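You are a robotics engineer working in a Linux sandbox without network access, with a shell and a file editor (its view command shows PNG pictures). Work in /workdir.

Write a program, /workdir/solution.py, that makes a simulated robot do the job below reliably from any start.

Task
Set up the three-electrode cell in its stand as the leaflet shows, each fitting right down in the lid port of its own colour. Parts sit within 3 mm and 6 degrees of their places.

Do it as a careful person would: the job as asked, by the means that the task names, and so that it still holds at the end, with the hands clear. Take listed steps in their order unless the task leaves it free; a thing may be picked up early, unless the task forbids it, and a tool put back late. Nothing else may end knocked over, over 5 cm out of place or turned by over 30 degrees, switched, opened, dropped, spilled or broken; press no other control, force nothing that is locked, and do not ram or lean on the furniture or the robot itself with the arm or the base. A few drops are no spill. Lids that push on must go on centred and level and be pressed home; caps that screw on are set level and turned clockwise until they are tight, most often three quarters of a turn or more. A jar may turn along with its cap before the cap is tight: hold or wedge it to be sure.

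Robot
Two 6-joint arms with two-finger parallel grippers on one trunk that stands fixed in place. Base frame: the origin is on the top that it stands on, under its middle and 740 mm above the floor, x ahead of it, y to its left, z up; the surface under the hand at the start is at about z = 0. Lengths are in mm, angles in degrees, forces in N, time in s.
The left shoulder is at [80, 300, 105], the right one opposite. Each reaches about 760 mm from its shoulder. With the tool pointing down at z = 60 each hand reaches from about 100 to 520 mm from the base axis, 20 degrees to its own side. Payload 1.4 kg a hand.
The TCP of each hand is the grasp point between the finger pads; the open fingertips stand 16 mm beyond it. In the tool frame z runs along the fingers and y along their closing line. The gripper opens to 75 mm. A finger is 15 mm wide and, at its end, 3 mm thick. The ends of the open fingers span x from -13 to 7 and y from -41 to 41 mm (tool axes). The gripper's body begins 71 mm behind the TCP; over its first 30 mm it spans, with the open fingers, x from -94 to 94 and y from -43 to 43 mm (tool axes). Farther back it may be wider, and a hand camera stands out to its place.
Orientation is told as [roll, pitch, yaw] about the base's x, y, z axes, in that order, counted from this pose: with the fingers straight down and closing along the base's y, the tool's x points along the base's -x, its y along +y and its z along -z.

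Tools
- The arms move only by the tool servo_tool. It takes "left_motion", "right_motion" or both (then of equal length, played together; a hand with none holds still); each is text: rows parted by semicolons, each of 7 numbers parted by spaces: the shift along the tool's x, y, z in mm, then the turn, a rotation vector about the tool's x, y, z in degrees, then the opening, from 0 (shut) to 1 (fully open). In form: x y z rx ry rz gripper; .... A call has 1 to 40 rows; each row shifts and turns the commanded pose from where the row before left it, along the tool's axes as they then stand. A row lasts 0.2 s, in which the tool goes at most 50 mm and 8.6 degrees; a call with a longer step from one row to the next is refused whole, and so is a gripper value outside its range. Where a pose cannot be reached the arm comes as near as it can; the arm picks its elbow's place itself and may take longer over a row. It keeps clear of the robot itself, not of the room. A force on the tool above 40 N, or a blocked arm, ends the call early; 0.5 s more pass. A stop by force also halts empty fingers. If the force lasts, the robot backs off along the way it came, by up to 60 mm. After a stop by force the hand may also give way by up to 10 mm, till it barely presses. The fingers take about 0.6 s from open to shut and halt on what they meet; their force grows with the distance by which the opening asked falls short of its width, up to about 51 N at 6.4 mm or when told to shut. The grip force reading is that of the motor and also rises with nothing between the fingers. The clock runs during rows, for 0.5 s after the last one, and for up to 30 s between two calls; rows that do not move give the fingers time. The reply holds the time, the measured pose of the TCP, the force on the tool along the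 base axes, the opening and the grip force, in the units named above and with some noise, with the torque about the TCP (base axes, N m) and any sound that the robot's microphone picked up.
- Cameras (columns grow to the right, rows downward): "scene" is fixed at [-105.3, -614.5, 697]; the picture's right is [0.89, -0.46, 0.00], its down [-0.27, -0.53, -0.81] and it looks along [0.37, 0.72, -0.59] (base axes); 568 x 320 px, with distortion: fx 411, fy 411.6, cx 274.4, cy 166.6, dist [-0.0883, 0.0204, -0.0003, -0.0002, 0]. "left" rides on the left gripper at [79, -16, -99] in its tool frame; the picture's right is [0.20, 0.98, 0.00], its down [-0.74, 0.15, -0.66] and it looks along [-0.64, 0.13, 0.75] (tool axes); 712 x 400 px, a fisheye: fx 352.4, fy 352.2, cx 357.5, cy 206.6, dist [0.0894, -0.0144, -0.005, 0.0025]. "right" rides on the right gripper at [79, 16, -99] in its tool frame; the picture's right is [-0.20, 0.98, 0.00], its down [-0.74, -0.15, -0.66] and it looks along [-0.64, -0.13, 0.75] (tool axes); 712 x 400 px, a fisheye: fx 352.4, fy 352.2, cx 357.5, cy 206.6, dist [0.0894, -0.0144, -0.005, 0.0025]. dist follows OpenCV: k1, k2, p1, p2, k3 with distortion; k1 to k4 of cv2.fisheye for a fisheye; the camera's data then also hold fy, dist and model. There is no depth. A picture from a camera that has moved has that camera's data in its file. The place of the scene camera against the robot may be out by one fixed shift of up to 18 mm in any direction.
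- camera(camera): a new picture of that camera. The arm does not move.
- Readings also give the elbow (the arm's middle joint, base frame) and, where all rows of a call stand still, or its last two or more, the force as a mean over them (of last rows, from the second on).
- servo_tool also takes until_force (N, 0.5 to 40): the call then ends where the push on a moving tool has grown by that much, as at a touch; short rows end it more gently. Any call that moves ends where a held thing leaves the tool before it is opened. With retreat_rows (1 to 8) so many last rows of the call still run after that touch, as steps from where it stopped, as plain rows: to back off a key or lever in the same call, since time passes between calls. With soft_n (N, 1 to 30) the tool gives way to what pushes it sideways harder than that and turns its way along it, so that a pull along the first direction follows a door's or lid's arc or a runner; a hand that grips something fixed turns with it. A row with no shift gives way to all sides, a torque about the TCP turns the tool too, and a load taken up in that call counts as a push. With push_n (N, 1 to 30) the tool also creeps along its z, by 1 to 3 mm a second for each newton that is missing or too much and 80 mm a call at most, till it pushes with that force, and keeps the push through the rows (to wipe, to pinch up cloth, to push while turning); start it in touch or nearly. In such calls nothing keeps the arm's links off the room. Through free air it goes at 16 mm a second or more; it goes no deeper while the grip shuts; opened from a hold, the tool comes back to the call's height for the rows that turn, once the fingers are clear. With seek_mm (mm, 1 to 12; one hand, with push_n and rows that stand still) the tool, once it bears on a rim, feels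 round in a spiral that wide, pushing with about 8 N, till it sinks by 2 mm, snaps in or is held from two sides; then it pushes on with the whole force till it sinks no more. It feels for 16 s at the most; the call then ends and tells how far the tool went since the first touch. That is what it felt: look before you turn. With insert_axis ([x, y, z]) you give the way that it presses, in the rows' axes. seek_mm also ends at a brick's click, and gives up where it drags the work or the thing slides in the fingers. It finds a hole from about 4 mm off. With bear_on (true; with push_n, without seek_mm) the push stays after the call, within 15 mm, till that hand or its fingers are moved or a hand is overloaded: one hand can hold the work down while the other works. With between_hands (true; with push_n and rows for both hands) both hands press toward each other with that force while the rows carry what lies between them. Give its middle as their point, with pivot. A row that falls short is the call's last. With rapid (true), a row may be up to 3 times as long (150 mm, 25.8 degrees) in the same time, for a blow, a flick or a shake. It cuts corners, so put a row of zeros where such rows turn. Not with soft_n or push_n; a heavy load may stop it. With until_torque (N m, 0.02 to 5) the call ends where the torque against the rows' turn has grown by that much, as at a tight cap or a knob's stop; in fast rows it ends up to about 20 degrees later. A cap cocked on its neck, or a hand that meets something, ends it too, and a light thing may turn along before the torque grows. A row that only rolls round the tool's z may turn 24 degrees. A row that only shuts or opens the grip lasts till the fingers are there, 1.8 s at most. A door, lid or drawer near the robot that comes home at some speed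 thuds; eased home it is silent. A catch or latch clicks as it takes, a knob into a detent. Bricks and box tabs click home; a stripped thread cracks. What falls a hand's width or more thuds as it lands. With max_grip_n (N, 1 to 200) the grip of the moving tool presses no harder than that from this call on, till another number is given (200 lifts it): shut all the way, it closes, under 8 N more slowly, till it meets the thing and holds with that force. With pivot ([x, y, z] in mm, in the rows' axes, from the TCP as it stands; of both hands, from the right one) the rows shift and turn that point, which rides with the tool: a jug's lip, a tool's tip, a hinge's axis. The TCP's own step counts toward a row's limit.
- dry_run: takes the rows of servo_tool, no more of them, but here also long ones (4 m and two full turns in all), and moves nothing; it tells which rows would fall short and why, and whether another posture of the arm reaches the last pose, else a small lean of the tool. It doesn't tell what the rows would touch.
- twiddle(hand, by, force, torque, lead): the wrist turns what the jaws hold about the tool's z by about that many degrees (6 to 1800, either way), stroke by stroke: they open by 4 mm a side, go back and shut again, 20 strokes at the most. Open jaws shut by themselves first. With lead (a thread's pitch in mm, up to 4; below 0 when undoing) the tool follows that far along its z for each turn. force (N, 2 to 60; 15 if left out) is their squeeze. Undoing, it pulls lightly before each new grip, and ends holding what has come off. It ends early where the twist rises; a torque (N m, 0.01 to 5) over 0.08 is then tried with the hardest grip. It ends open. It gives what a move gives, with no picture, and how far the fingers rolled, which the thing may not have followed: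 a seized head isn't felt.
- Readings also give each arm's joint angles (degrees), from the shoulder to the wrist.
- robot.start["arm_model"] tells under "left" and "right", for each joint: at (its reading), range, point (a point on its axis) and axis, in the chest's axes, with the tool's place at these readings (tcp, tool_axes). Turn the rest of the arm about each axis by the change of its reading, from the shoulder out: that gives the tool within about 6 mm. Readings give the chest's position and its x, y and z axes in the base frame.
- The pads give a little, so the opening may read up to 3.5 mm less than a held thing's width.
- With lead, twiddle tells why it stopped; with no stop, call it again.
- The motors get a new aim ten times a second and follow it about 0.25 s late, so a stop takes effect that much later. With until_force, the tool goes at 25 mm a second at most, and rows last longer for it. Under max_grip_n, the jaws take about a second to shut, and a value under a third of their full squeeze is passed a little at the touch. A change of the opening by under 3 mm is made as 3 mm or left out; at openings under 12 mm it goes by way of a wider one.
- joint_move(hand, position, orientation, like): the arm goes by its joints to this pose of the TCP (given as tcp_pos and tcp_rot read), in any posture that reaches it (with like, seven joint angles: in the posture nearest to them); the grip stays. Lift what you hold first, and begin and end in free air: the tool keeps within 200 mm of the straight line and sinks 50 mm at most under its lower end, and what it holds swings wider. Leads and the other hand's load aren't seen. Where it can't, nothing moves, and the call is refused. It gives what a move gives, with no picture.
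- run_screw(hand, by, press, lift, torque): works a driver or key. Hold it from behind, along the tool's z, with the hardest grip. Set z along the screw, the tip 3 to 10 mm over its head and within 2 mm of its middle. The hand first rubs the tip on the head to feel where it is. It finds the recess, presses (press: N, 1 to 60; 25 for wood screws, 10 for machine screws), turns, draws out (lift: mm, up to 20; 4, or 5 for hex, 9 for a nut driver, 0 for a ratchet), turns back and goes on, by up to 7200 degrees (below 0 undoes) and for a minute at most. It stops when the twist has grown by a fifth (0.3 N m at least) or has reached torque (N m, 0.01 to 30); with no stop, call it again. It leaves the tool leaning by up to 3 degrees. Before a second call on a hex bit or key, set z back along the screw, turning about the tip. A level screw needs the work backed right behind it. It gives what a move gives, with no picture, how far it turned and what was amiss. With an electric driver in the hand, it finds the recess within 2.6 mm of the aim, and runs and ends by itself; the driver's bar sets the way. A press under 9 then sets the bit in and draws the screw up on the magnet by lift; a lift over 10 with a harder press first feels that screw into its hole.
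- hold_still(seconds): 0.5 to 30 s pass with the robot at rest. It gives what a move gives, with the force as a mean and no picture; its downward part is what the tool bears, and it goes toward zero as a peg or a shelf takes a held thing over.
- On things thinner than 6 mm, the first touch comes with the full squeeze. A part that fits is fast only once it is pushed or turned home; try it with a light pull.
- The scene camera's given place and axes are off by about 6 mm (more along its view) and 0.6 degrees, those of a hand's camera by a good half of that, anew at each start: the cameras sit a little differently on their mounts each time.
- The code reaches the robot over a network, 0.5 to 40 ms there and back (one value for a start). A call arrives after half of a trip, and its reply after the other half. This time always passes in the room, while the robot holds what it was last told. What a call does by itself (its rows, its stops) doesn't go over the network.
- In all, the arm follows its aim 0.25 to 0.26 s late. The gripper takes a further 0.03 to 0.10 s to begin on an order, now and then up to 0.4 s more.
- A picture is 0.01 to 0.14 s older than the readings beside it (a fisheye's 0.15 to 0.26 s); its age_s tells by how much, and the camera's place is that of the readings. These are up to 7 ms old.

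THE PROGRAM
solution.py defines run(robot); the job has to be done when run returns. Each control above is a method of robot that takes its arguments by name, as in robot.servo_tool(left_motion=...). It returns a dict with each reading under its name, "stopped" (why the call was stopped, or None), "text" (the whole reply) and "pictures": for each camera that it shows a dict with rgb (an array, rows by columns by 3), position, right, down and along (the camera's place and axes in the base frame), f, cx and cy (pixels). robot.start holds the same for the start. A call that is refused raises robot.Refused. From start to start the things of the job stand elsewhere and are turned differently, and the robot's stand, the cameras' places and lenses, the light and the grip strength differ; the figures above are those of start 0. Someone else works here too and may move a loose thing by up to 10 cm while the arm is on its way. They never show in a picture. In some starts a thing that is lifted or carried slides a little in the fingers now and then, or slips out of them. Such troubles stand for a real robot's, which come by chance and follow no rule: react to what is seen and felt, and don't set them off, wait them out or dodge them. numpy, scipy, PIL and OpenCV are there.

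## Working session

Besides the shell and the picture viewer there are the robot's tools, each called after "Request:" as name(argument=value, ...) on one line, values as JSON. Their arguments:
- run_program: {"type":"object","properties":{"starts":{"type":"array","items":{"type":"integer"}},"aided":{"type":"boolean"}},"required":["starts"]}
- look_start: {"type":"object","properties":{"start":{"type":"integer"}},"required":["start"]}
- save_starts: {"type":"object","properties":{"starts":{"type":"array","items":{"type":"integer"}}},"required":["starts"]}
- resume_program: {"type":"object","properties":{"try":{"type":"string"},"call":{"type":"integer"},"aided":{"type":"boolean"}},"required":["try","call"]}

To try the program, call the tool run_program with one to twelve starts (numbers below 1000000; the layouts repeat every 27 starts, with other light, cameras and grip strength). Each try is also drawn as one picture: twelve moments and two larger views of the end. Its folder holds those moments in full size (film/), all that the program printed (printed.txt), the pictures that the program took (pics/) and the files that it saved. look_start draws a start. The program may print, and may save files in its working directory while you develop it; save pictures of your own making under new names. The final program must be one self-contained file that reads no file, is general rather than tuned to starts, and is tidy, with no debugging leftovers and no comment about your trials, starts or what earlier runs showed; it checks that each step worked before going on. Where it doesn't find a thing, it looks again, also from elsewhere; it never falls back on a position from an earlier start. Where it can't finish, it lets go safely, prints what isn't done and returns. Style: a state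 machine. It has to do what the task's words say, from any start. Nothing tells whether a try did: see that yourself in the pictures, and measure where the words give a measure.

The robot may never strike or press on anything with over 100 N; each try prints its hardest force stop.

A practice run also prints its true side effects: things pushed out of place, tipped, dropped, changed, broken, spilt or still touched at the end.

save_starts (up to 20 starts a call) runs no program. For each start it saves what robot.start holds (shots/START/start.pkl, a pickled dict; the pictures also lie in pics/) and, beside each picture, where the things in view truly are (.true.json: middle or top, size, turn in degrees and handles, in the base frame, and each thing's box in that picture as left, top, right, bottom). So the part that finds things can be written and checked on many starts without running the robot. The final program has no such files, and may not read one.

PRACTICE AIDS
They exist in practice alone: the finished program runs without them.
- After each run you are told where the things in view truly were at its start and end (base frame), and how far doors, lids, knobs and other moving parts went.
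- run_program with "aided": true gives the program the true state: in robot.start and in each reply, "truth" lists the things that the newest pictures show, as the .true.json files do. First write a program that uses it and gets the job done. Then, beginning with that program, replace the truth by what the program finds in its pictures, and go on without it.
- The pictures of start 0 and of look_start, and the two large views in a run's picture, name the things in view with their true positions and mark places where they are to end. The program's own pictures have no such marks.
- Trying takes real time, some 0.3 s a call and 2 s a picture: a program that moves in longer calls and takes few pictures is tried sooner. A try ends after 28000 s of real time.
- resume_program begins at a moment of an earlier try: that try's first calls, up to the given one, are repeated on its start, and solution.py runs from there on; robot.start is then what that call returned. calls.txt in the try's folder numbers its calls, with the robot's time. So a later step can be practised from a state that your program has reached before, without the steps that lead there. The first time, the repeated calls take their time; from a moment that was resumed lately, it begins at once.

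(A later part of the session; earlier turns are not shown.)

```bash
cd /workdir; ls; ls src dev runs; cat src/10_geometry.py src/20_arm.py
```

```text
dev
pics
runs
shots
solution.py
src
start0
dev:
an1.py
ana.py
base0.py
build.py
cal.py
cal2.py
cam.py
edge.py
fing.py
geo.py
geo2.py
kin.py
lib.py
model.py
mont.py
plot.py
raw.py
refine.py
tab.py
x_collect.py
x_fric.py

runs:
002_start1
004_start0
005_start0
006_start0
007_start0
008_start15
008_start18
008_start2
009_start13
009_start18
009_start2
009_start20
010_start18
010_start20
011_start20
012_start20

src:
10_geometry.py
20_arm.py
30_room.py
40_view.py
45_shapes.py
50_fit.py
import numpy as np
import cv2
from scipy.spatial.transform import Rotation

RAD = np.pi / 180
RNG = np.random.default_rng(0)


class Trouble(Exception):
    """A step did not work out; the state machine decides what comes next."""


# ---------------------------------------------------------------- geometry

def shift(p):
    p = np.asarray(p, float)
    M = np.zeros(p.shape[:-1] + (4, 4)) + np.eye(4)
    M[..., :3, 3] = p
    return M


def turn(axis, angle):
    angle = np.asarray(angle, float)
    M = np.zeros(angle.shape + (4, 4)) + np.eye(4)
    i, j = (axis + 1) % 3, (axis + 2) % 3
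    M[..., i, i] = M[..., j, j] = np.cos(angle)
    M[..., j, i] = np.sin(angle)
    M[..., i, j] = -M[..., j, i]
    return M


def inv(M):
    return np.linalg.inv(M)


def apply(M, X):
    """Carries points (n, 3) by one pose or by a stack of poses."""
    return np.asarray(X, float) @ np.swapaxes(M[..., :3, :3], -1, -2) + M[..., None, :3, 3]


def small(d):
    """The pose made of a shift d[:3] and a rotation vector d[3:]."""
    d = np.asarray(d, float)
    M = shift(d[..., :3])
    M[..., :3, :3] = Rotation.from_rotvec(d[..., 3:].reshape(-1, 3)).as_matrix().reshape(d.shape[:-1] + (3, 3))
    return M


def unsmall(M):
    w = Rotation.from_matrix(M[..., :3, :3].reshape(-1, 3, 3)).as_rotvec()
    return np.concatenate([M[..., :3, 3], w.reshape(M.shape[:-2] + (3,))], -1)


def norm(X):
    return np.linalg.norm(X, axis=-1)


def unit(X):
    return X / (norm(X)[..., None] + 1e-12)


def wrap(angle, period=2 * np.pi):
    return (angle + period / 2) % period - period / 2


def upright(x, y, z, yaw):
    return shift(np.stack(np.broadcast_arrays(x, y, z), -1)) @ turn(2, yaw)


def yaw_of(M):
    return np.arctan2(M[..., 1, 0], M[..., 0, 0])


def lean_of(M):
    return np.arccos(np.clip(M[..., 2, 2], -1, 1))


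def hand_pose(p, yaw, tilt):
    """The tool at p with level jaws, its fingers raised from straight down by tilt towards yaw."""
    return shift(p) @ turn(2, yaw) @ turn(1, np.pi - np.asarray(tilt))


def between(A, B, n):
    """n poses along the straight line from A to B, both ends included."""
    return A @ small(np.linspace(0, 1, n)[:, None] * unsmall(inv(A) @ B))


# ---------------------------------------------------------------- the arms

LINKS = np.array([[0, 0, 0], [20, 0, 105], [0, 0, 264], [-60, 0, 245], [0, 0, 74], [0, 0, 0.]])
AXES = (2, 1, 1, 1, 0, 2)
TOOL = np.array([44.1, 0, 166.3])
USED = [0, 1, 3, 4, 5, 6]
OPEN = 75.0
LINK_BALLS = {
    0: [(0, 0, 35, 48), (20, 0, 105, 50)],
    1: [(0, 0, z, 40) for z in (60, 110, 160, 210)] + [(0, 0, 264, 46)],
    2: [(-60, 0, z, 38) for z in (40, 90, 140, 190, 245)],
    3: [(-35, 0, 35, 36), (-60, 0, 74, 42)],
}
# Cuts through a finger: z, near x, far x, thickness.
FINGER = np.array([[16, 3, -5, 3], [8, 5, -12, 5], [0, 6, -18, 7], [-10, 7, -26, 10], [-22, 8, -35, 14],
                   [-38, 10, -50, 20], [-58, 12, -75, 28]], float)


class Arm:
    """One arm: its kinematics, its shape, and moves that make up for the friction of its joints."""

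    def __init__(self, robot, side):
        self.robot, self.side = robot, side
        model = robot.start["arm_model"][side]
        self.mirror = model["axis"][0][2]
        self.base = np.array(model["point"][0]) * [1, 1, 0]
        ends = (np.array(model["range"])[USED].T - [0, 0, 0, 0, 90, 0]) * RAD
        ends[:, [0, 4, 5]] *= self.mirror
        self.low, self.high = ends.min(0), ends.max(0)
        self.read(robot.start)
        self.mount = inv(self.tcp) @ camera_pose(robot.start["pictures"][side])
        self.aim = self.tcp
        self.opening = self.width / OPEN
        self.sag = np.zeros(6)
        self.drag = np.array([0.3, 0.8, 0.9, 0.8, 0.5, 0.7]) * RAD
        self.doubt = np.tile(np.diag([0.5, 0.2]) ** 2, (6, 1, 1))

    def read(self, reply):
        self.reply = reply
        self.tcp = shift(reply[self.side + "_tcp_pos"])
        rotation = Rotation.from_euler("xyz", reply[self.side + "_tcp_rot"], degrees=True)
        self.tcp[:3, :3] = rotation.as_matrix() * [-1, 1, -1]
        joints = (np.array(reply[self.side + "_joint angles"])[USED] - [0, 0, 0, 0, 90, 0]) * RAD
        joints[[0, 4, 5]] *= self.mirror
        solved = self.ik(self.tcp)
        self.q = solved if np.abs(solved - joints).max() < RAD else joints
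        self.width = reply[self.side + "_gripper_width"]
        self.force = np.array(reply[self.side + "_contact_force"])

    def frames(self, q, errors=None):
        """The frames of the six links and of the tool; errors holds one small pose ahead of each joint."""
        M, out = shift(self.base), []
        for j in range(6):
            M = M @ shift(LINKS[j])
            if errors is not None:
                M = M @ errors[..., j, :, :]
            M = M @ turn(AXES[j], q[..., j])
            out.append(M)
        return out + [M @ shift(TOOL)]

    def fk(self, q):
        return self.frames(q)[-1]

    def ik(self, T):
        """Joint angles with the elbow up; NaN where the pose is out of reach."""
        R = T[..., :3, :3]
        wrist = T[..., :3, 3] - R @ TOOL - self.base
        pan = np.arctan2(wrist[..., 1], wrist[..., 0])
        R = turn(2, -pan)[..., :3, :3] @ R
        pitch = np.arctan2(R[..., 0, 2], R[..., 2, 2]) % (2 * np.pi)
        u = norm(wrist[..., :2]) - LINKS[1, 0] - LINKS[4, 2] * np.sin(pitch)
        v = wrist[..., 2] - LINKS[1, 2] - LINKS[4, 2] * np.cos(pitch)
        a, b = norm(LINKS[2:4])
        with np.errstate(invalid="ignore"):
            bend = np.arccos((u * u + v * v - a * a - b * b) / (2 * a * b))
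        shoulder = np.arctan2(u, v) - np.arctan2(b * np.sin(bend), a + b * np.cos(bend))
        elbow = bend - np.arctan2(LINKS[3, 0], LINKS[3, 2])
        return np.stack([pan, shoulder, elbow, pitch - shoulder - elbow, -np.arcsin(np.clip(R[..., 1, 2], -1, 1)),
                         np.arctan2(R[..., 1, 0], R[..., 1, 1])], -1)

    def spare(self, q):
        """How far the joints are from their ends, in degrees."""
        return np.nan_to_num(np.minimum(q - self.low, self.high - q).min(-1) / RAD, nan=-99)

    def hand_balls(self, width):
        """The gripper as balls (x, y, z, radius) in the tool frame."""
        balls = [(-44, 0, z, 35) for z in (-170, -140, -110)]
        balls += [(x, y, -80, 21) for x in (-72, -44, -16) for y in (-28, 0, 28)]
        eye = self.mount[:3, 3]
        balls += [(*(eye + k * ([-15, 0, -125] - eye)), r) for k, r in ((0, 19), (0.3, 12), (0.55, 12), (0.8, 12))]
        for z, near, far, thick in FINGER:
            r = thick / 2
            for x in np.linspace(near - r, far + r, 2 if z > 10 else 3):
                balls += [(x, side * (width / 2 + r), min(z, 16 - r), r) for side in (-1, 1)]
        return np.array(balls, float)

    def balls(self, frames, in_hand):
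        """The links and the balls that ride with the tool, in the base frame: centres and radii."""
        groups = [(frames[j], np.array(b, float)) for j, b in LINK_BALLS.items()] + [(frames[-1], in_hand)]
        return (np.concatenate([apply(M, b[:, :3]) for M, b in groups], -2),
                np.concatenate([b[:, 3] for _, b in groups]))

    def play(self, poses, **options):
        """Sends commanded poses, one to a row. Returns False if the robot stopped or fell short."""
        for first in range(0, len(poses), 40):
            chunk = np.concatenate([self.aim[None], poses[first:first + 40]])
            steps = unsmall(inv(chunk[:-1]) @ chunk[1:]) / [1, 1, 1, RAD, RAD, RAD]
            rows = "; ".join(" ".join("%.4f" % v for v in (*step, self.opening)) for step in steps)
            self.read(self.robot.servo_tool(**{self.side + "_motion": rows}, **options))
            self.aim = chunk[-1]
            if self.reply["stopped"] or "out of reach" in self.reply["text"]:
                self.aim = self.fk(self.q + self.sag)
                self.doubt[:, 0, 0] += 0.5
                return False
        return True

    def commands(self, q):
        return self.fk(np.clip(q + self.sag, self.low + 0.3 * RAD, self.high - 0.3 * RAD))

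    def paced(self, poses, speed):
        """Rows along a dense line of poses, easing in and out; speed is in mm/s."""
        poses = np.concatenate([self.aim[None], poses])
        steps = unsmall(inv(poses[:-1]) @ poses[1:])
        rows = np.maximum(norm(steps[:, :3]) / (0.2 * speed), norm(steps[:, 3:]) / (min(8, 0.1 * speed) * RAD))
        along = np.r_[0, np.cumsum(rows + 1e-9)]
        count = int(np.ceil(along[-1]))
        pace = np.r_[0.35, 0.7, np.ones(count - 2), 0.7, 0.35] if count > 2 else np.ones(count)
        at = np.interp(np.cumsum(pace) / pace.sum() * along[-1], along, np.arange(len(along)))
        k = np.minimum(at.astype(int), len(steps) - 1)
        return poses[k] @ small(steps[k] * (at - k)[:, None])

    def follow(self, path, speed, **options):
        """Runs along a dense line of joint angles, leading each joint by its friction, and rests at its end."""
        start, goal = self.q, path[-1]
        path = np.concatenate([start[None], path])
        edge, lead = start.copy(), np.zeros_like(path)
        for k in range(1, len(path)):
            moved = np.abs(path[k] - edge) > 0.06 * RAD
            lead[k] = np.where(moved, np.sign(path[k] - edge), lead[k - 1])
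            edge = np.where(moved, path[k], edge)
        push = path[1:] + lead[1:] * self.drag
        if speed < 50:
            early = lead[np.argmax(lead != 0, 0), np.arange(6)]
            push = path[1:] + np.where(lead[1:] != 0, lead[1:], early) * self.drag
            rows = [self.paced(self.commands(start + early * self.drag)[None], 100)]
            rested, self.aim = self.aim, rows[0][-1]
            rows.append(self.paced(self.commands(push), speed))
            self.aim = rested
        else:
            rows = [self.paced(self.commands(push), speed)]
        rows += [self.commands(np.array([push[-1]] * 3 + [goal]))]
        if not self.play(np.concatenate(rows), **options):
            return False
        self.learn(goal - self.q, lead[-1], np.abs(goal - start).max() / RAD)
        return True

    def learn(self, miss, way, travel):
        """Updates each joint's sag and friction from what it missed its goal by."""
        for j in np.flatnonzero(way):
            self.doubt[j] += np.diag([0.03 ** 2 + min(0.02 * travel, 0.3) ** 2, 0.02 ** 2])
            h = np.array([1, way[j]])
            gain = self.doubt[j] @ h / (h @ self.doubt[j] @ h + 0.08 ** 2)
            self.doubt[j] -= np.outer(gain, h @ self.doubt[j])
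            change = gain * np.clip(miss[j], -1.5 * RAD, 1.5 * RAD)
            self.sag[j] += change[0]
            self.drag[j] = np.clip(self.drag[j] + change[1], 0.05 * RAD, 2 * RAD)

    def settle(self, goal, point=(0, 0, 0), tolerance=0.4, tries=6):
        """Nudges the joints until a point that rides with the tool is where the joint angles goal put it."""
        for _ in range(tries):
            miss = norm(apply(self.fk(goal), [point])[0] - apply(self.tcp, [point])[0])
            if miss < tolerance and np.abs(goal - self.q).max() < tolerance * RAD:
                break
            self.follow(goal[None], 100)

    def grip(self, width, force=200):
        """Sets the jaws and waits for them."""
        self.opening = width / OPEN
        self.play(np.array([self.aim] * (8 if width == 0 else 4)), max_grip_n=force)


def camera_pose(picture):
    u, _, vt = np.linalg.svd(np.array([picture["right"], picture["down"], picture["along"]], float).T)
    M = shift(picture["position"])
    M[:3, :3] = u @ vt
    return M
```

```bash
cd /workdir; cat src/30_room.py src/40_view.py src/45_shapes.py
```

```text
# ---------------------------------------------------------------- keeping clear

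POLE = np.array([[0, 0, 35, 58]] + [[-0.15 * z, 0, z, 52] for z in range(90, 560, 50)], float)


class Room:
    """What one arm must keep clear of: blocks that stand on the table, the camera pole and the other arm.

    A block is (x, y, yaw, half length, half width, rounding, top).
    """

    def __init__(self, arm, blocks, others, in_hand, errors=None):
        self.arm, self.in_hand, self.errors = arm, in_hand, errors
        self.blocks = np.array(blocks, float).reshape(-1, 7)
        self.others = np.vstack([POLE, others])

    def gaps(self, centres):
        """The distance of points from the nearest block or from the table."""
        gap = centres[..., 2].copy()
        for x, y, yaw, a, b, r, top in self.blocks:
            u, v = centres[..., 0] - x, centres[..., 1] - y
            c, s = np.cos(yaw), np.sin(yaw)
            side = np.hypot(np.maximum(np.abs(u * c + v * s) - a, 0), np.maximum(np.abs(v * c - u * s) - b, 0)) - r
            above = centres[..., 2] - top
            gap = np.minimum(gap, np.where((side > 0) & (above > 0), np.hypot(side, above), np.maximum(side, above)))
        return gap

    def clearance(self, q):
        """The least gap around the arm for each row of joint angles."""
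        if len(q) > 1500:
            return np.concatenate([self.clearance(q[k:k + 1500]) for k in range(0, len(q), 1500)])
        centres, radii = self.arm.balls(self.arm.frames(q, self.errors), self.in_hand)
        foot, upper = len(LINK_BALLS[0]), len(LINK_BALLS[0]) + len(LINK_BALLS[1])
        hand = len(radii) - len(self.in_hand)
        gap = (self.gaps(centres[:, foot:]) - radii[foot:]).min(1)
        apart = distances(centres[:, foot:], self.others[:, :3]) - radii[foot:, None] - self.others[:, 3]
        own = distances(centres[:, hand:], centres[:, :upper]) - radii[hand:, None] - radii[:upper]
        return np.minimum(gap, np.minimum(apart.min((1, 2)) - 10, own.min((1, 2)) + 5))

    def passable(self, a, b, margin):
        """Which of the straight lines in joint space from a to b are free."""
        a, b = np.broadcast_arrays(a, b)
        free = np.ones(len(a), bool)
        steps = int(np.abs(b - a).max(initial=0) / (2 * RAD)) + 2
        for part in (np.array([0.5]), np.linspace(0.1, 0.9, 6), np.linspace(0, 1, steps)):
            k = np.flatnonzero(free)
            if len(k):
                q = a[k, None] + part[:, None] * (b[k] - a[k])[:, None]
                free[k] = self.clearance(q.reshape(-1, 6)).reshape(len(k), -1).min(1) > margin
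        return free

    def route(self, start, goal, level=None):
        """A dense free line of joint angles. With level, a tool pose, the tool keeps that pose's lean on the way."""
        margin = min(20, self.clearance(np.array([start, goal])).min() - 1.5)
        corners = [start, goal] if self.passable(start[None], goal[None], margin)[0] else self.detour(start, goal, margin, level)
        return np.concatenate([np.linspace(a, b, int(np.abs(b - a).max() / RAD) + 2)[1:] for a, b in zip(corners, corners[1:])])

    def detour(self, start, goal, margin, level):
        arm, n = self.arm, 600
        ends = np.array([start, goal])
        if level is None:
            stops = ends[RNG.integers(0, 2, n)] + RNG.normal(0, 1, (n, 6)) * RNG.uniform(5, 35, (n, 1)) * RAD
        else:
            T = arm.fk(start + RNG.choice([0, 0, 0.3, 0.5, 0.7, 1, 1], (n, 1)) * (goal - start))
            places = T[:, :3, 3] + RNG.normal(0, 1, (n, 3)) * RNG.uniform(10, 90, (n, 1)) + [0, 0, 30]
            stops = arm.ik(shift(places) @ turn(2, yaw_of(T) - yaw_of(level) + RNG.normal(0, 0.15, n)) @ shift(-level[:3, 3]) @ level)
        stops = stops[arm.spare(stops) > 2]
        stops = stops[self.clearance(stops) > margin]
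        stops = stops[np.argsort(effort(stops - start) + effort(stops - goal))[:160]]
        leave, reach = self.passable(start[None], stops, margin), self.passable(stops, goal[None], margin)
        if (leave & reach).any():
            return [start, stops[np.argmax(leave & reach)], goal]
        a, b = (g.ravel() for g in np.meshgrid(np.flatnonzero(leave), np.flatnonzero(reach)))
        best = np.argsort(effort(stops[a] - start) + effort(stops[a] - stops[b]) + effort(stops[b] - goal))[:600]
        a, b = stops[a[best]], stops[b[best]]
        free = self.passable(a, b, margin)
        if not free.any():
            raise Trouble("no free way for the %s arm" % arm.side)
        return [start, a[np.argmax(free)], b[np.argmax(free)], goal]


def distances(A, B):
    square = (A * A).sum(-1)[..., :, None] + (B * B).sum(-1)[..., None, :] - 2 * A @ np.swapaxes(B, -1, -2)
    return np.sqrt(np.maximum(square, 0))


def effort(change):
    return norm(change * [1, 1, 1, 0.6, 0.5, 0.3])


# ---------------------------------------------------------------- pictures

class Lens:
    """The fisheye of a hand camera."""

    def __init__(self, picture):
        self.f = np.array([picture["f"], picture.get("fy", picture["f"])])
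        self.c = np.array([picture["cx"], picture["cy"]])
        self.k = np.array(picture["dist"])
        self.size = np.array(picture["rgb"].shape[1::-1])

    def pixel(self, X):
        r = np.hypot(X[..., 0], X[..., 1]) + 1e-9
        t = np.minimum(np.arctan2(r, X[..., 2]), 1.5)
        t2, k = t * t, self.k
        return X[..., :2] * (t * (1 + t2 * (k[0] + t2 * (k[1] + t2 * (k[2] + t2 * k[3])))) / r)[..., None] * self.f + self.c

    def ray(self, uv):
        m = (np.asarray(uv, float) - self.c) / self.f
        d = t = norm(m)[..., None] + 1e-12
        for _ in range(12):
            t2, k = t * t, self.k
            t = d / (1 + t2 * (k[0] + t2 * (k[1] + t2 * (k[2] + t2 * k[3]))))
        return np.concatenate([m / d * np.sin(t), np.cos(t)], -1)

    def holds(self, uv, border=3):
        return ((uv > border) & (uv < self.size - 1 - border)).all(-1)


TABLE = np.array([95, 118, 138], np.float32)


class View:
    """A hand camera's picture, its colours set right by the table's, with what the own gripper hides."""

    def __init__(self, picture, arm, eye):
        self.lens, self.arm = Lens(picture), arm
        self.hidden = self.gripper_mask(arm.mount, arm.width)
        rgb = np.asarray(picture["rgb"], np.float32)
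        self.rgb = rgb * TABLE / self.table_colour(rgb, eye)
        self.image = cv2.GaussianBlur(138 * (self.rgb / 138) ** 1.5, (0, 0), 0.6)
        self.slopes = {}

    def gripper_mask(self, mount, width):
        mask = np.zeros(self.lens.size[::-1], np.uint8)
        parts = [[(x, side * (width / 2 + y), z) for z, near, far, thick in FINGER[k:k + 2] for x in (near, far) for y in (0, thick)]
                 for side in (-1, 1) for k in range(len(FINGER) - 1)]
        parts += [[(x, y, z) for x, z in ((-80, -58), (12, -58), (12, -90)) for y in (y0, y0 + 20)] for y0 in range(-70, 70, 20)]
        for part in parts:
            cv2.fillConvexPoly(mask, cv2.convexHull(self.lens.pixel(apply(inv(mount), part)).astype(np.int32)), 1)
        return cv2.dilate(mask, np.ones((self.grow, self.grow), np.uint8)) > 0

    grow = 9

    def table_colour(self, rgb, eye):
        """The commonest bluish colour among the pixels that look onto the table."""
        uv = np.mgrid[4:self.lens.size[0]:8, 4:self.lens.size[1]:8].reshape(2, -1).T
        rays = self.lens.ray(uv) @ eye[:3, :3].T
        foot = eye[:3, 3] - rays * (eye[2, 3] / np.minimum(rays[:, 2:], -1e-3))
        on = (foot[:, 0] > 0) & (foot[:, 0] < 650) & (np.abs(foot[:, 1]) < 700) & ~self.hidden[uv[:, 1], uv[:, 0]]
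        colours = rgb[uv[on, 1], uv[on, 0]] + 1
        blue = np.log(colours[:, 2] / colours[:, 0])
        colours = colours[(colours[:, 1] > 35) & (blue < 0.8)]
        if len(colours) < 100:
            return TABLE
        blue = np.log(colours[:, 2] / colours[:, 0])
        return np.median(colours[blue > np.percentile(blue, 85) - 0.1], 0)

    def usable(self, uv):
        ok = self.lens.holds(uv)
        k = np.clip(np.rint(uv).astype(int), 0, self.lens.size - 1)
        return ok & ~self.hidden[k[..., 1], k[..., 0]]

    def slope(self, blur):
        """The colour gradients, along columns and rows, of the picture blurred by so many pixels."""
        if blur not in self.slopes:
            soft = cv2.GaussianBlur(self.rgb, (0, 0), blur)
            slopes = np.stack([cv2.Sobel(soft, cv2.CV_32F, 1 - k, k, scale=blur * 2.5 / 8) for k in (0, 1)], 2)
            slopes[self.hidden] = 0
            slopes[[0, -1]] = slopes[:, [0, -1]] = 0
            self.slopes[blur] = slopes
        return self.slopes[blur]


# ---------------------------------------------------------------- what the things look like

# How an edge shows: the mix of red, green and blue that is greater on its inner side.
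LIGHT, DARK, RED, GREEN, BLUE, YELLOW, GLASS, LINE, ANY = range(9)
MIX = np.array([[0.33, 0.4, 0.27], [-0.33, -0.4, -0.27], [0.6, -0.5, -0.3], [-0.6, 0.7, -0.5], [-0.7, -0.2, 0.6],
                [0.45, 0.3, -0.75], [0.9, 0.9, -0.8], [0.6, 0.8, 0.5], [0.33, 0.4, 0.27]], np.float32)
UP = np.array([0, 0, 1.0])


class Shape:
    """A thing as edge samples to fit, solids that hide them, and spots of known colour to find it by."""

    def __init__(self):
        self.samples, self.sides, self.tubes, self.boxes = [], [], [], []
        self.spots = []

    def add(self, points, along, out, faces, look, outline):
        """An outline shows where just one of its two faces does, any other edge where both do."""
        n = len(points)
        self.samples.append(np.hstack([np.broadcast_to(v, (n, 3)) for v in (points, along, out, *faces)]
                                      + [np.tile([look, outline], (n, 1))]))

    def ring(self, centre, r, look, n, wall=0, cap=1, outline=False, inward=False):
        """A level circle between a cap that faces up or down and a wall that faces out, in or (0) is not there."""
        a = (np.arange(n) + 0.3) * 2 * np.pi / n
        out = np.c_[np.cos(a), np.sin(a), 0 * a]
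        side = wall * out if wall else cap * UP
        self.add(centre + r * out, np.cross(UP, out), side + cap * UP if outline else -out if inward else out,
                 (side, cap * UP), look, outline)

    def cylinder(self, r, low, high, look, step, rims=(-1, 1), solid=True):
        for cap in rims:
            self.ring([0, 0, high - 0.2 if cap > 0 else low + 0.2], r - 0.2, look, int(np.clip(2 * np.pi * r / step, 10, 72)), 1, cap, True)
        self.sides += [(r, z, look) for z in np.linspace(low + 1.5, high - 1.5, int((high - low) / step + 0.01))]
        if solid:
            self.tubes.append((r, 0, low, high, look))

    def box(self, low, high, look, step, corner=3):
        low, high = np.array(low, float), np.array(high, float)
        self.boxes.append((low, high))
        for i in range(3):
            e, f, g = np.roll(np.eye(3), -i, 0)
            t = np.linspace(low[i] + corner, high[i] - corner, int((high[i] - low[i]) / step + 0.01))
            for a, b in ((-1, -1), (-1, 1), (1, -1), (1, 1)):
                at = (low + high) / 2 * (1 - e) + (high - low) / 2 * (a * f + b * g)
                if i < 2 and len(t):
                    self.add(at + t[:, None] * e, e, a * f + b * g, (a * f, b * g), look, True)

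    def edges(self, eye):
        """All samples as (point, tangent, outward, look), and which of them show from eye."""
        E = np.vstack(self.samples)
        sight = unit(eye - E[:, :3])
        one, two = (E[:, 9:12] * sight).sum(1), (E[:, 12:15] * sight).sum(1)
        shows = np.where(E[:, 16] > 0, (one * two < 0) & (np.minimum(abs(one), abs(two)) > 0.03), (one > 0.1) & (two > 0.1))
        E = E[:, np.r_[:9, 15]]
        if self.sides:
            r, z, look = np.array(self.sides * 2).T
            a = np.arctan2(eye[1], eye[0]) + np.repeat([1, -1], len(self.sides)) * np.arccos(np.minimum(r / (norm(eye[:2]) + 1e-6), 1))
            out = np.c_[np.cos(a), np.sin(a), 0 * a]
            E = np.vstack([E, np.c_[r[:, None] * out + z[:, None] * UP, 0 * out + UP, out, look]])
            shows = np.r_[shows, norm(eye[:2]) > r + 2]
        shows &= ~self.hides(E[:, :3], eye, -0.35)
        coloured = (E[:, 9] >= RED) & (E[:, 9] <= YELLOW)
        shows &= ~(coloured & self.hides(E[:, :3], E[:, :3] + 30 * unit(E[:, :3] - eye), -0.35, RED, YELLOW))
        return E, shows

    def hides(self, points, eye, grow, first=LIGHT, last=ANY):
        """Which points lie behind the solids, grown by so many mm, when seen from eye."""
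        d = eye - points + 1e-9
        hidden = np.zeros(len(points), bool)
        for r, bore, low, high, look in self.tubes:
            if first <= look <= last:
                t = np.sort([(low - grow - points[:, 2]) / d[:, 2], (high + grow - points[:, 2]) / d[:, 2]], 0)
                t0, t1 = np.maximum(t[0], 0), np.minimum(t[1], 1)
                nearest = np.clip(-(points[:, :2] * d[:, :2]).sum(1) / (d[:, :2] ** 2).sum(1), t0, t1)
                off = [norm(points[:, :2] + k[:, None] * d[:, :2]) for k in (nearest, t0, t1)]
                hidden |= (t1 > t0) & (off[0] < r + grow) & (np.maximum(off[1], off[2]) > bore - grow * (bore > 0))
        for low, high in self.boxes if first == LIGHT else []:
            t = np.sort([(low - grow - points) / d, (high + grow - points) / d], 0)
            hidden |= np.minimum(t[1].min(1), 1) > np.maximum(t[0].max(1), 0)
        return hidden


SIZES = dict(
    stand=dict(outer=36.83, inner=29.0, foot=15.5, top=35, chamfer=1.62, length=69.8, width=54.8, edge=14.33, screw=2.86, under=4.05, sz=15.75),
    lid=dict(r=29.5, low=8, top=20, plug=25, port=18, outer=7.5, inner=4.7),
    cell=dict(r=28.5, top=70, floor=3, bore=26, mark=28.6, m1=20, m2=33, m3=46),
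    rack=dict(length=115, width=35, base=4, bar=100, half=13, under=64),
    fitting=dict(collar=5, neck=4, head=6, shaft=3, c1=4, h0=18, stop=15, stopr=6, coil=14),
)
PORTS = dict(black=(0, -1), yellow=(0, 1), red=(-1, 0), blue=(1, 0), green=(0, 0))
LOOKS = dict(black=DARK, yellow=YELLOW, red=RED, blue=BLUE, green=GREEN)
HEAD_TOP = dict(black=15, yellow=30, red=44, blue=58, green=72)
SHAFT = dict(black=17, yellow=62, red=62, blue=62, green=62)
SLOTS = dict(red=-80, green=-40, black=0, blue=40, yellow=80)


def stand_shape(g):
    s = Shape()
    s.ring([0, 0, g["top"]], g["outer"], LIGHT, 64, 1, 1, True)
    s.ring([0, 0, g["top"] - g["chamfer"]], g["inner"], LIGHT, 64, -1, 1, True)
    s.ring([0, 0, g["foot"]], g["outer"], LIGHT, 64, 1)
    s.ring([0, 0, g["foot"]], g["inner"], LIGHT, 64, -1, inward=True)
    for x, y in ((1, 1), (1, -1), (-1, 1), (-1, -1)):
        s.ring([58 * x, 43 * y, g["sz"]], g["screw"], LIGHT, 8)
    s.box([-g["length"], -g["width"], g["under"]], [g["length"], g["width"], g["edge"]], DARK, 6)
    s.tubes.append((g["outer"], g["inner"], g["foot"], g["top"] - g["chamfer"], LIGHT))
    s.tubes.append((g["outer"], g["inner"] + g["chamfer"], g["foot"], g["top"], LIGHT))
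    return s


def lid_shape(g):
    s = Shape()
    s.cylinder(g["r"], g["low"], g["top"], LIGHT, 3)
    s.tubes.append((g["plug"], 0, 0, g["low"], LIGHT))
    for name, at in PORTS.items():
        centre = np.r_[np.multiply(at, g["port"]), g["top"]]
        s.ring(centre, g["outer"], LOOKS[name], 20)
        s.ring(centre, g["inner"], LOOKS[name], 12, inward=True)
    return s


def cell_shape(g):
    s = Shape()
    s.cylinder(g["r"], 0, g["top"], GLASS, 3, solid=False)
    s.ring([0, 0, g["floor"]], g["bore"], GLASS, 48)
    for k in ("m1", "m2", "m3"):
        s.ring([0, 0, g[k]], g["mark"], LINE, 56, 1)
    return s


def rack_shape(g):
    s = Shape()
    s.box([-g["length"], -g["width"], 0], [g["length"], g["width"], g["base"]], ANY, 7)
    s.box([-g["bar"], -g["half"], g["under"]], [g["bar"], g["half"], 78], ANY, 5)
    for end in (-1, 1):
        s.boxes.append((np.array([end * 94 - 6, -13, 0.]), np.array([end * 94 + 6, 13, g["under"]])))
    return s


def fitting_shape(name, g):
    """Its origin is under its collar, where it rests on the rack or the lid."""
    s, top, look = Shape(), HEAD_TOP[name], LOOKS[name]
    if name == "black":
        s.cylinder(g["stopr"], 0, g["stop"], DARK, 1.5)
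        s.cylinder(g["shaft"], -SHAFT[name], 0, DARK, 1.5, (-1,))
        return s
    s.cylinder(g["collar"], 0, g["c1"], look, 1.5, (-1,))
    s.cylinder(g["neck"], g["c1"], top - g["h0"], look, 2, ())
    s.cylinder(g["head"], top - g["h0"], top, look, 1.5)
    if name == "red":
        s.cylinder(g["shaft"], g["coil"] - SHAFT[name], 0, ANY, 2, ())
    else:
        s.cylinder(g["shaft"], -SHAFT[name], 0, DARK if name == "green" else GLASS, 2, (-1,), name == "green")
    return s


SHAPES = dict(stand=stand_shape(SIZES["stand"]), lid=lid_shape(SIZES["lid"]), cell=cell_shape(SIZES["cell"]),
              rack=rack_shape(SIZES["rack"]), **{name: fitting_shape(name, SIZES["fitting"]) for name in PORTS})
```

```bash
cd /workdir; cat src/50_fit.py; cat dev/lib.py dev/ana.py dev/refine.py dev/build.py
```

```text
# ---------------------------------------------------------------- fitting a shape to a picture

def trace(view, M, E):
    """Edge samples in the picture: pixels, outward normals, and how the pixels move with a small pose after M."""
    X = apply(M, E[:, :3])
    uv = view.lens.pixel(X)
    J = np.stack([(view.lens.pixel(X + 0.01 * axis) - uv) / 0.01 for axis in M[:3, :3].T], -1)
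    along, out = (np.einsum("nij,nj->ni", J, E[:, k:k + 3]) for k in (3, 6))
    normal = unit(along[:, ::-1] * [1, -1])
    normal *= np.where((normal * out).sum(1) < 0, -1, 1)[:, None]
    return uv, normal, np.concatenate([J, np.cross(E[:, None, :3], J)], -1)


def find_edges(view, uv, normal, looks, reach):
    """Along each normal, the offset and strength of the likeliest edge within reach pixels."""
    s = np.arange(-np.ceil(reach.max()) - 2, np.ceil(reach.max()) + 2.1, 0.5)
    along = normal[:, ::-1] * [1, -1]
    cut = 0
    for k in (-1.4, 0, 1.4):
        at = (uv[:, None] + s[:, None] * normal[:, None] + k * along[:, None]).astype(np.float32)
        cut = cut + cv2.remap(view.image, at[..., 0], at[..., 1], cv2.INTER_CUBIC, borderMode=cv2.BORDER_REPLICATE) / 3
    level = np.einsum("nsc,nc->ns", cut, MIX[looks])
    strength = np.where((looks == LINE)[:, None], level[:, 3:-3] - (level[:, :-6] + level[:, 6:]) / 2, level[:, 2:-4] - level[:, 4:-2])
    strength = np.where((looks == ANY)[:, None], norm(cut[:, 2:-4] - cut[:, 4:-2]) / 1.7, strength)
    before, here, after = strength[:, :-2], strength[:, 1:-1], strength[:, 2:]
    s = s[4:-4] / reach[:, None]
    merit = np.where((here >= before) & (here > after) & (np.abs(s) <= 1), np.minimum(here, 25) * np.exp(-s * s), 0)
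    at = np.arange(len(uv)), merit.argmax(1)
    a, b, c = before[at], here[at], after[at]
    return s[at] * reach + 0.25 * (a - c) / np.minimum(a - 2 * b + c, -1e-6), np.where(merit[at] > 0, b, 0)


def root(S):
    values, vectors = np.linalg.eigh((S + S.T) / 2)
    return vectors * np.sqrt(np.maximum(values, 1e-14))


def rough_fit(view, M, E, spread):
    """The small pose after M, within the covariance spread, that best lays the samples on edges of their look."""
    E = E[E[:, 9] != LINE]
    E = E[::len(E) // 120 + 1]
    uv, normal, J = trace(view, M, E)
    L, looks = root(spread), E[:, 9].astype(int)
    moves = (J @ L).reshape(-1, 6) / np.sqrt(len(E))
    _, sizes, ways = np.linalg.svd(moves, full_matrices=False)
    weight = (normal[:, :, None] * -MIX[looks][:, None]).reshape(-1, 6).astype(np.float32)
    typical = np.where(looks == GLASS, 8, 25)
    best, width = np.zeros((1, 6)), np.full(6, 1.3)
    for blur in (6, 3, 3, 1.5, 1.5, 1):
        if blur > 1.5 and sizes[0] * width[0] < blur:
            continue
        n = 2500 if len(best) == 1 and sizes[0] > 4 else 700
        z = np.vstack([best, best[RNG.integers(0, len(best), n)] + RNG.normal(0, 1, (n, 6)) * width @ ways])
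        at = np.clip(np.rint(uv + np.einsum("nij,kj->kni", J @ L, z)).astype(int), 0, view.lens.size - 1)
        slope = np.einsum("kni,ni->kn", view.slope(blur).reshape(-1, 6)[at[..., 1] * view.lens.size[0] + at[..., 0]], weight)
        score = np.tanh(np.where(looks == ANY, np.abs(slope), slope) / typical).mean(1) - 0.004 * (z * z).sum(1)
        best = z[np.argsort(-score)[:12]]
        width = np.minimum(0.6, 0.45 * blur / (sizes + 1e-9))
    return L @ best[0]


class Fit:
    """A shape's pose in the camera's frame, fitted to the edges from a guess with the covariance spread.

    support is the share of the samples in sight that lie on an edge; information and pull give the cost
    of a further small pose d as d.information.d / 2 - pull.d, from the edges alone.
    """

    def __init__(self, view, shape, guess, spread, in_sight):
        self.M, self.support, self.count = guess, 0.0, 0
        E = self.samples(view, shape, in_sight)
        if len(E) < 12:
            return
        d = rough_fit(view, guess, E, spread)
        prior = np.linalg.inv(spread + np.diag([1e-4] * 3 + [1e-9] * 3))
        for reach in (4, 3, 2.5, 2, 1.5):
            self.M = guess @ small(d)
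            if reach in (4, 2.5):
                E = self.samples(view, shape, in_sight)
            if len(E) < 12:
                return
            uv, normal, J = trace(view, self.M, E)
            looks = E[:, 9].astype(int)
            offset, strength = find_edges(view, uv, normal, looks, np.full(len(E), reach))
            J, step = np.einsum("ni,nij->nj", normal, J), np.zeros(6)
            variance = 0.25 ** 2 + (2.0 / (strength + 1e-3)) ** 2
            for _ in range(3):
                miss = offset - J @ step
                weight = (strength > 2) / variance / (1 + miss ** 2 / (variance + (0.25 * reach) ** 2)) ** 2
                weight *= min(1, 50 / len(E))
                self.information = J.T @ (J * weight[:, None])
                step += np.linalg.solve(self.information + prior, J.T @ (weight * miss) - prior @ (d + step))
            d = unsmall(small(d) @ small(step))
        self.M, self.count, miss = guess @ small(d), len(E), offset - J @ step
        self.pull = J.T @ (weight * miss)
        self.good = (np.abs(miss) < 0.9) & (strength > np.where((looks == GLASS) | (looks == LINE), 3, 6))
        self.support = self.good.mean()
        self.surprise = d @ prior @ d
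        self.E, self.found, self.normal, self.weight, self.miss, self.strength = E, uv + offset[:, None] * normal, normal, weight, miss, strength

    def samples(self, view, shape, in_sight):
        E, shows = shape.edges(inv(self.M)[:3, 3])
        X = apply(self.M, E[:, :3])
        shows &= view.usable(view.lens.pixel(X))
        shows[shows] = in_sight(X[shows])
        self.index = np.flatnonzero(shows)
        return E[shows]
import sys,glob,pickle,json,os,time
sys.path.insert(0,'/workdir/dev')
for _f in sorted(glob.glob('/workdir/src/*.py')): exec(compile(open(_f).read(),_f,'exec'))
from mont import mont
np.set_printoptions(precision=2,suppress=True,linewidth=200)
class Fake:
    def __init__(s,start): s.start=start
def shot(n): return pickle.load(open(f'/workdir/shots/{n}/start.pkl','rb'))
from lib import *
NAMES={'cell stand':'stand','cell lid':'lid','glass cell':'cell','electrode holder':'rack','port stopper':'black','gas tube':'yellow','counter electrode':'red','reference electrode':'blue','working electrode':'green'}
def tpose(t): return upright(t['centre'][0],t['centre'][1],0,t['yaw']*RAD)
def draw(v,M,E,good=None,s=2):
    im=cv2.resize(v.rgb.clip(0,255).astype(np.uint8)[:,:,::-1],None,fx=s,fy=s,interpolation=cv2.INTER_CUBIC)
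    for k,p in enumerate(v.lens.pixel(apply(M,E[:,:3]))): cv2.circle(im,tuple(((p*s+(s-1)/2)*16).astype(int)),18,(0,255,0) if good is not None and good[k] else (255,0,255),-1,cv2.LINE_AA,4)
    return im
def crop(v,im,M,c,w,h,s):
    return cv2.getRectSubPix(im,(w,h),tuple((v.lens.pixel(apply(M,[c]))[0]*s).astype(float)))[::-1,::-1].copy()
def loadrun(run):
    start,log,T=pickle.load(open(f'/workdir/runs/{run}/log.pkl','rb'))
    A={s:Arm(Fake(start),s) for s in ('left','right')}; V=[]
    for e in log:
        a=A[e['side']]; a.read(e['reply']); C=a.tcp@a.mount; v=View(e['pic'],a,C); v.C=C; v.q=a.q.copy(); v.tcp=a.tcp; v.side=e['side']; v.tag=e['tag']; v.width=a.width; v.aim=e['aim']; v.sag=e['sag']; V.append(v)
    T0={NAMES[t['name']]:t for t in start['truth'] if t['name'] in NAMES}; T1={NAMES[n]:t for n,t in T.items() if n in NAMES}
    return A,V,{**T1,**T0},T1
def camspread(M,mm,deg):
    H=np.array([unsmall(inv(M)@small(1e-4*e)@M)/1e-4 for e in np.eye(6)]).T
    return H@np.diag([mm**2]*3+[(deg*RAD)**2]*3)@H.T
anyw=lambda X:np.ones(len(X),bool)
if __name__=='__main__':
  for run in sys.argv[1:]:
    A,V,T0,T1=loadrun(run); out=[]; ims=[]; t0=time.time()
    for k,v in enumerate(V):
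        best=None
        for w,T in enumerate((T0,T1) if T0['stand']['centre']!=T1['stand']['centre'] else (T0,)):
            M=inv(v.C)@tpose(T['stand'])
            if not v.usable(v.lens.pixel(M[:3,3])): continue
            F=Fit(v,SHAPES['stand'],M,camspread(M,6,2.5),anyw)
            if F.count: F=Fit(v,SHAPES['stand'],F.M,camspread(M,3,1),anyw)
            if F.count and (best is None or F.support>best[0].support): best=(F,w)
        if best:
            F,w=best; print('%d:%.2f/%d'%(k,F.support,F.count),end=' ')
            if F.support>0.6: out.append(dict(k=k,side=v.side,q=v.q,M=F.M,L=F.information,w=w,tcp=v.tcp,aim=v.aim,sag=v.sag,E=F.E,found=F.found,normal=F.normal,weight=F.weight))
            if k%5==0: ims.append(crop(v,draw(v,F.M,F.E,F.good,1),F.M,[0,0,20],320,320,1))
    print(time.time()-t0); pickle.dump((out,T0,T1,{s:(A[s].base,A[s].mount) for s in A}),open(f'/tmp/{run}.pkl','wb')); mont(ims[:12],'/tmp/m1.png',6)
from ana import *
def refine(obs,make,g,keys,iters=4,minsup=0.5,spread=None):
    """obs: list of [view, M]"""
    g=dict(g)
    for it in range(iters):
        A=np.zeros((len(keys),)*2); b=np.zeros(len(keys)); rr=[]; sup=[]
        S0=make(g); Sk=[make({**g,k:g[k]+1e-3}) for k in keys]
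        for o in obs:
            v=o[0]; sp=spread if spread is not None else camspread(o[1],1,0.4); F=Fit(v,S0,o[1],sp,anyw)
            if F.support<minsup: continue
            if spread is None: o[1]=F.M
            eye=inv(F.M)[:3,3]
            res=lambda S:((v.lens.pixel(apply(F.M,S.edges(eye)[0][F.index,:3]))-F.found)*F.normal).sum(1)
            r=res(S0); Jg=np.array([(res(S)-r)/1e-3 for S in Sk]).T; w=F.weight
            _,n,J=trace(v,F.M,F.E); Jp=np.einsum('ni,nij->nj',F.normal,J)
            Hi=np.linalg.inv(Jp.T@(Jp*w[:,None])+np.linalg.inv(sp*(25 if spread is None else 1))); Jr=Jg-Jp@Hi@(Jp.T@(Jg*w[:,None]))
            A+=Jg.T@(Jr*w[:,None]); b+=Jr.T@(w*r); rr.append(np.median(np.abs(r))); sup.append(F.support)
        d=-np.linalg.solve(A+1*np.eye(len(keys)),b)
        for k,x in zip(keys,d): g[k]+=x
        if it in (0,iters-1): print(len(rr),'res %.3f sup %.2f'%(np.mean(rr),np.mean(sup)),{k:round(float(g[k]),2) for k in keys})
    print('sd',np.sqrt(np.diag(np.linalg.inv(A+1e-3*np.eye(len(keys))))))
    return g
if __name__=='__main__':
    obs=[]
    for run in ('009_start13','009_start18','009_start20'):
        A,V,T0,T1=loadrun(run); out=pickle.load(open(f'/tmp/{run}.pkl','rb'))[0]
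        obs+=[[V[o['k']],o['M']] for o in out[::2] if len(o['E'])>150]
        del V
    refine(obs,stand_shape,SIZES['stand'],['outer','inner','foot','chamfer','length','width','edge','screw','under','sz'],5)
import sys,glob
def source(extra=(),skip=()):
    fs=[f for f in sorted(glob.glob('/workdir/src/*.py')) if not any(s in f for s in skip)]+list(extra)
    return ''.join(open(f).read() for f in fs)
if __name__=='__main__':
    extra=[a for a in sys.argv[1:] if not a.startswith('-')]
    open('/workdir/solution.py','w').write(source(extra))
```

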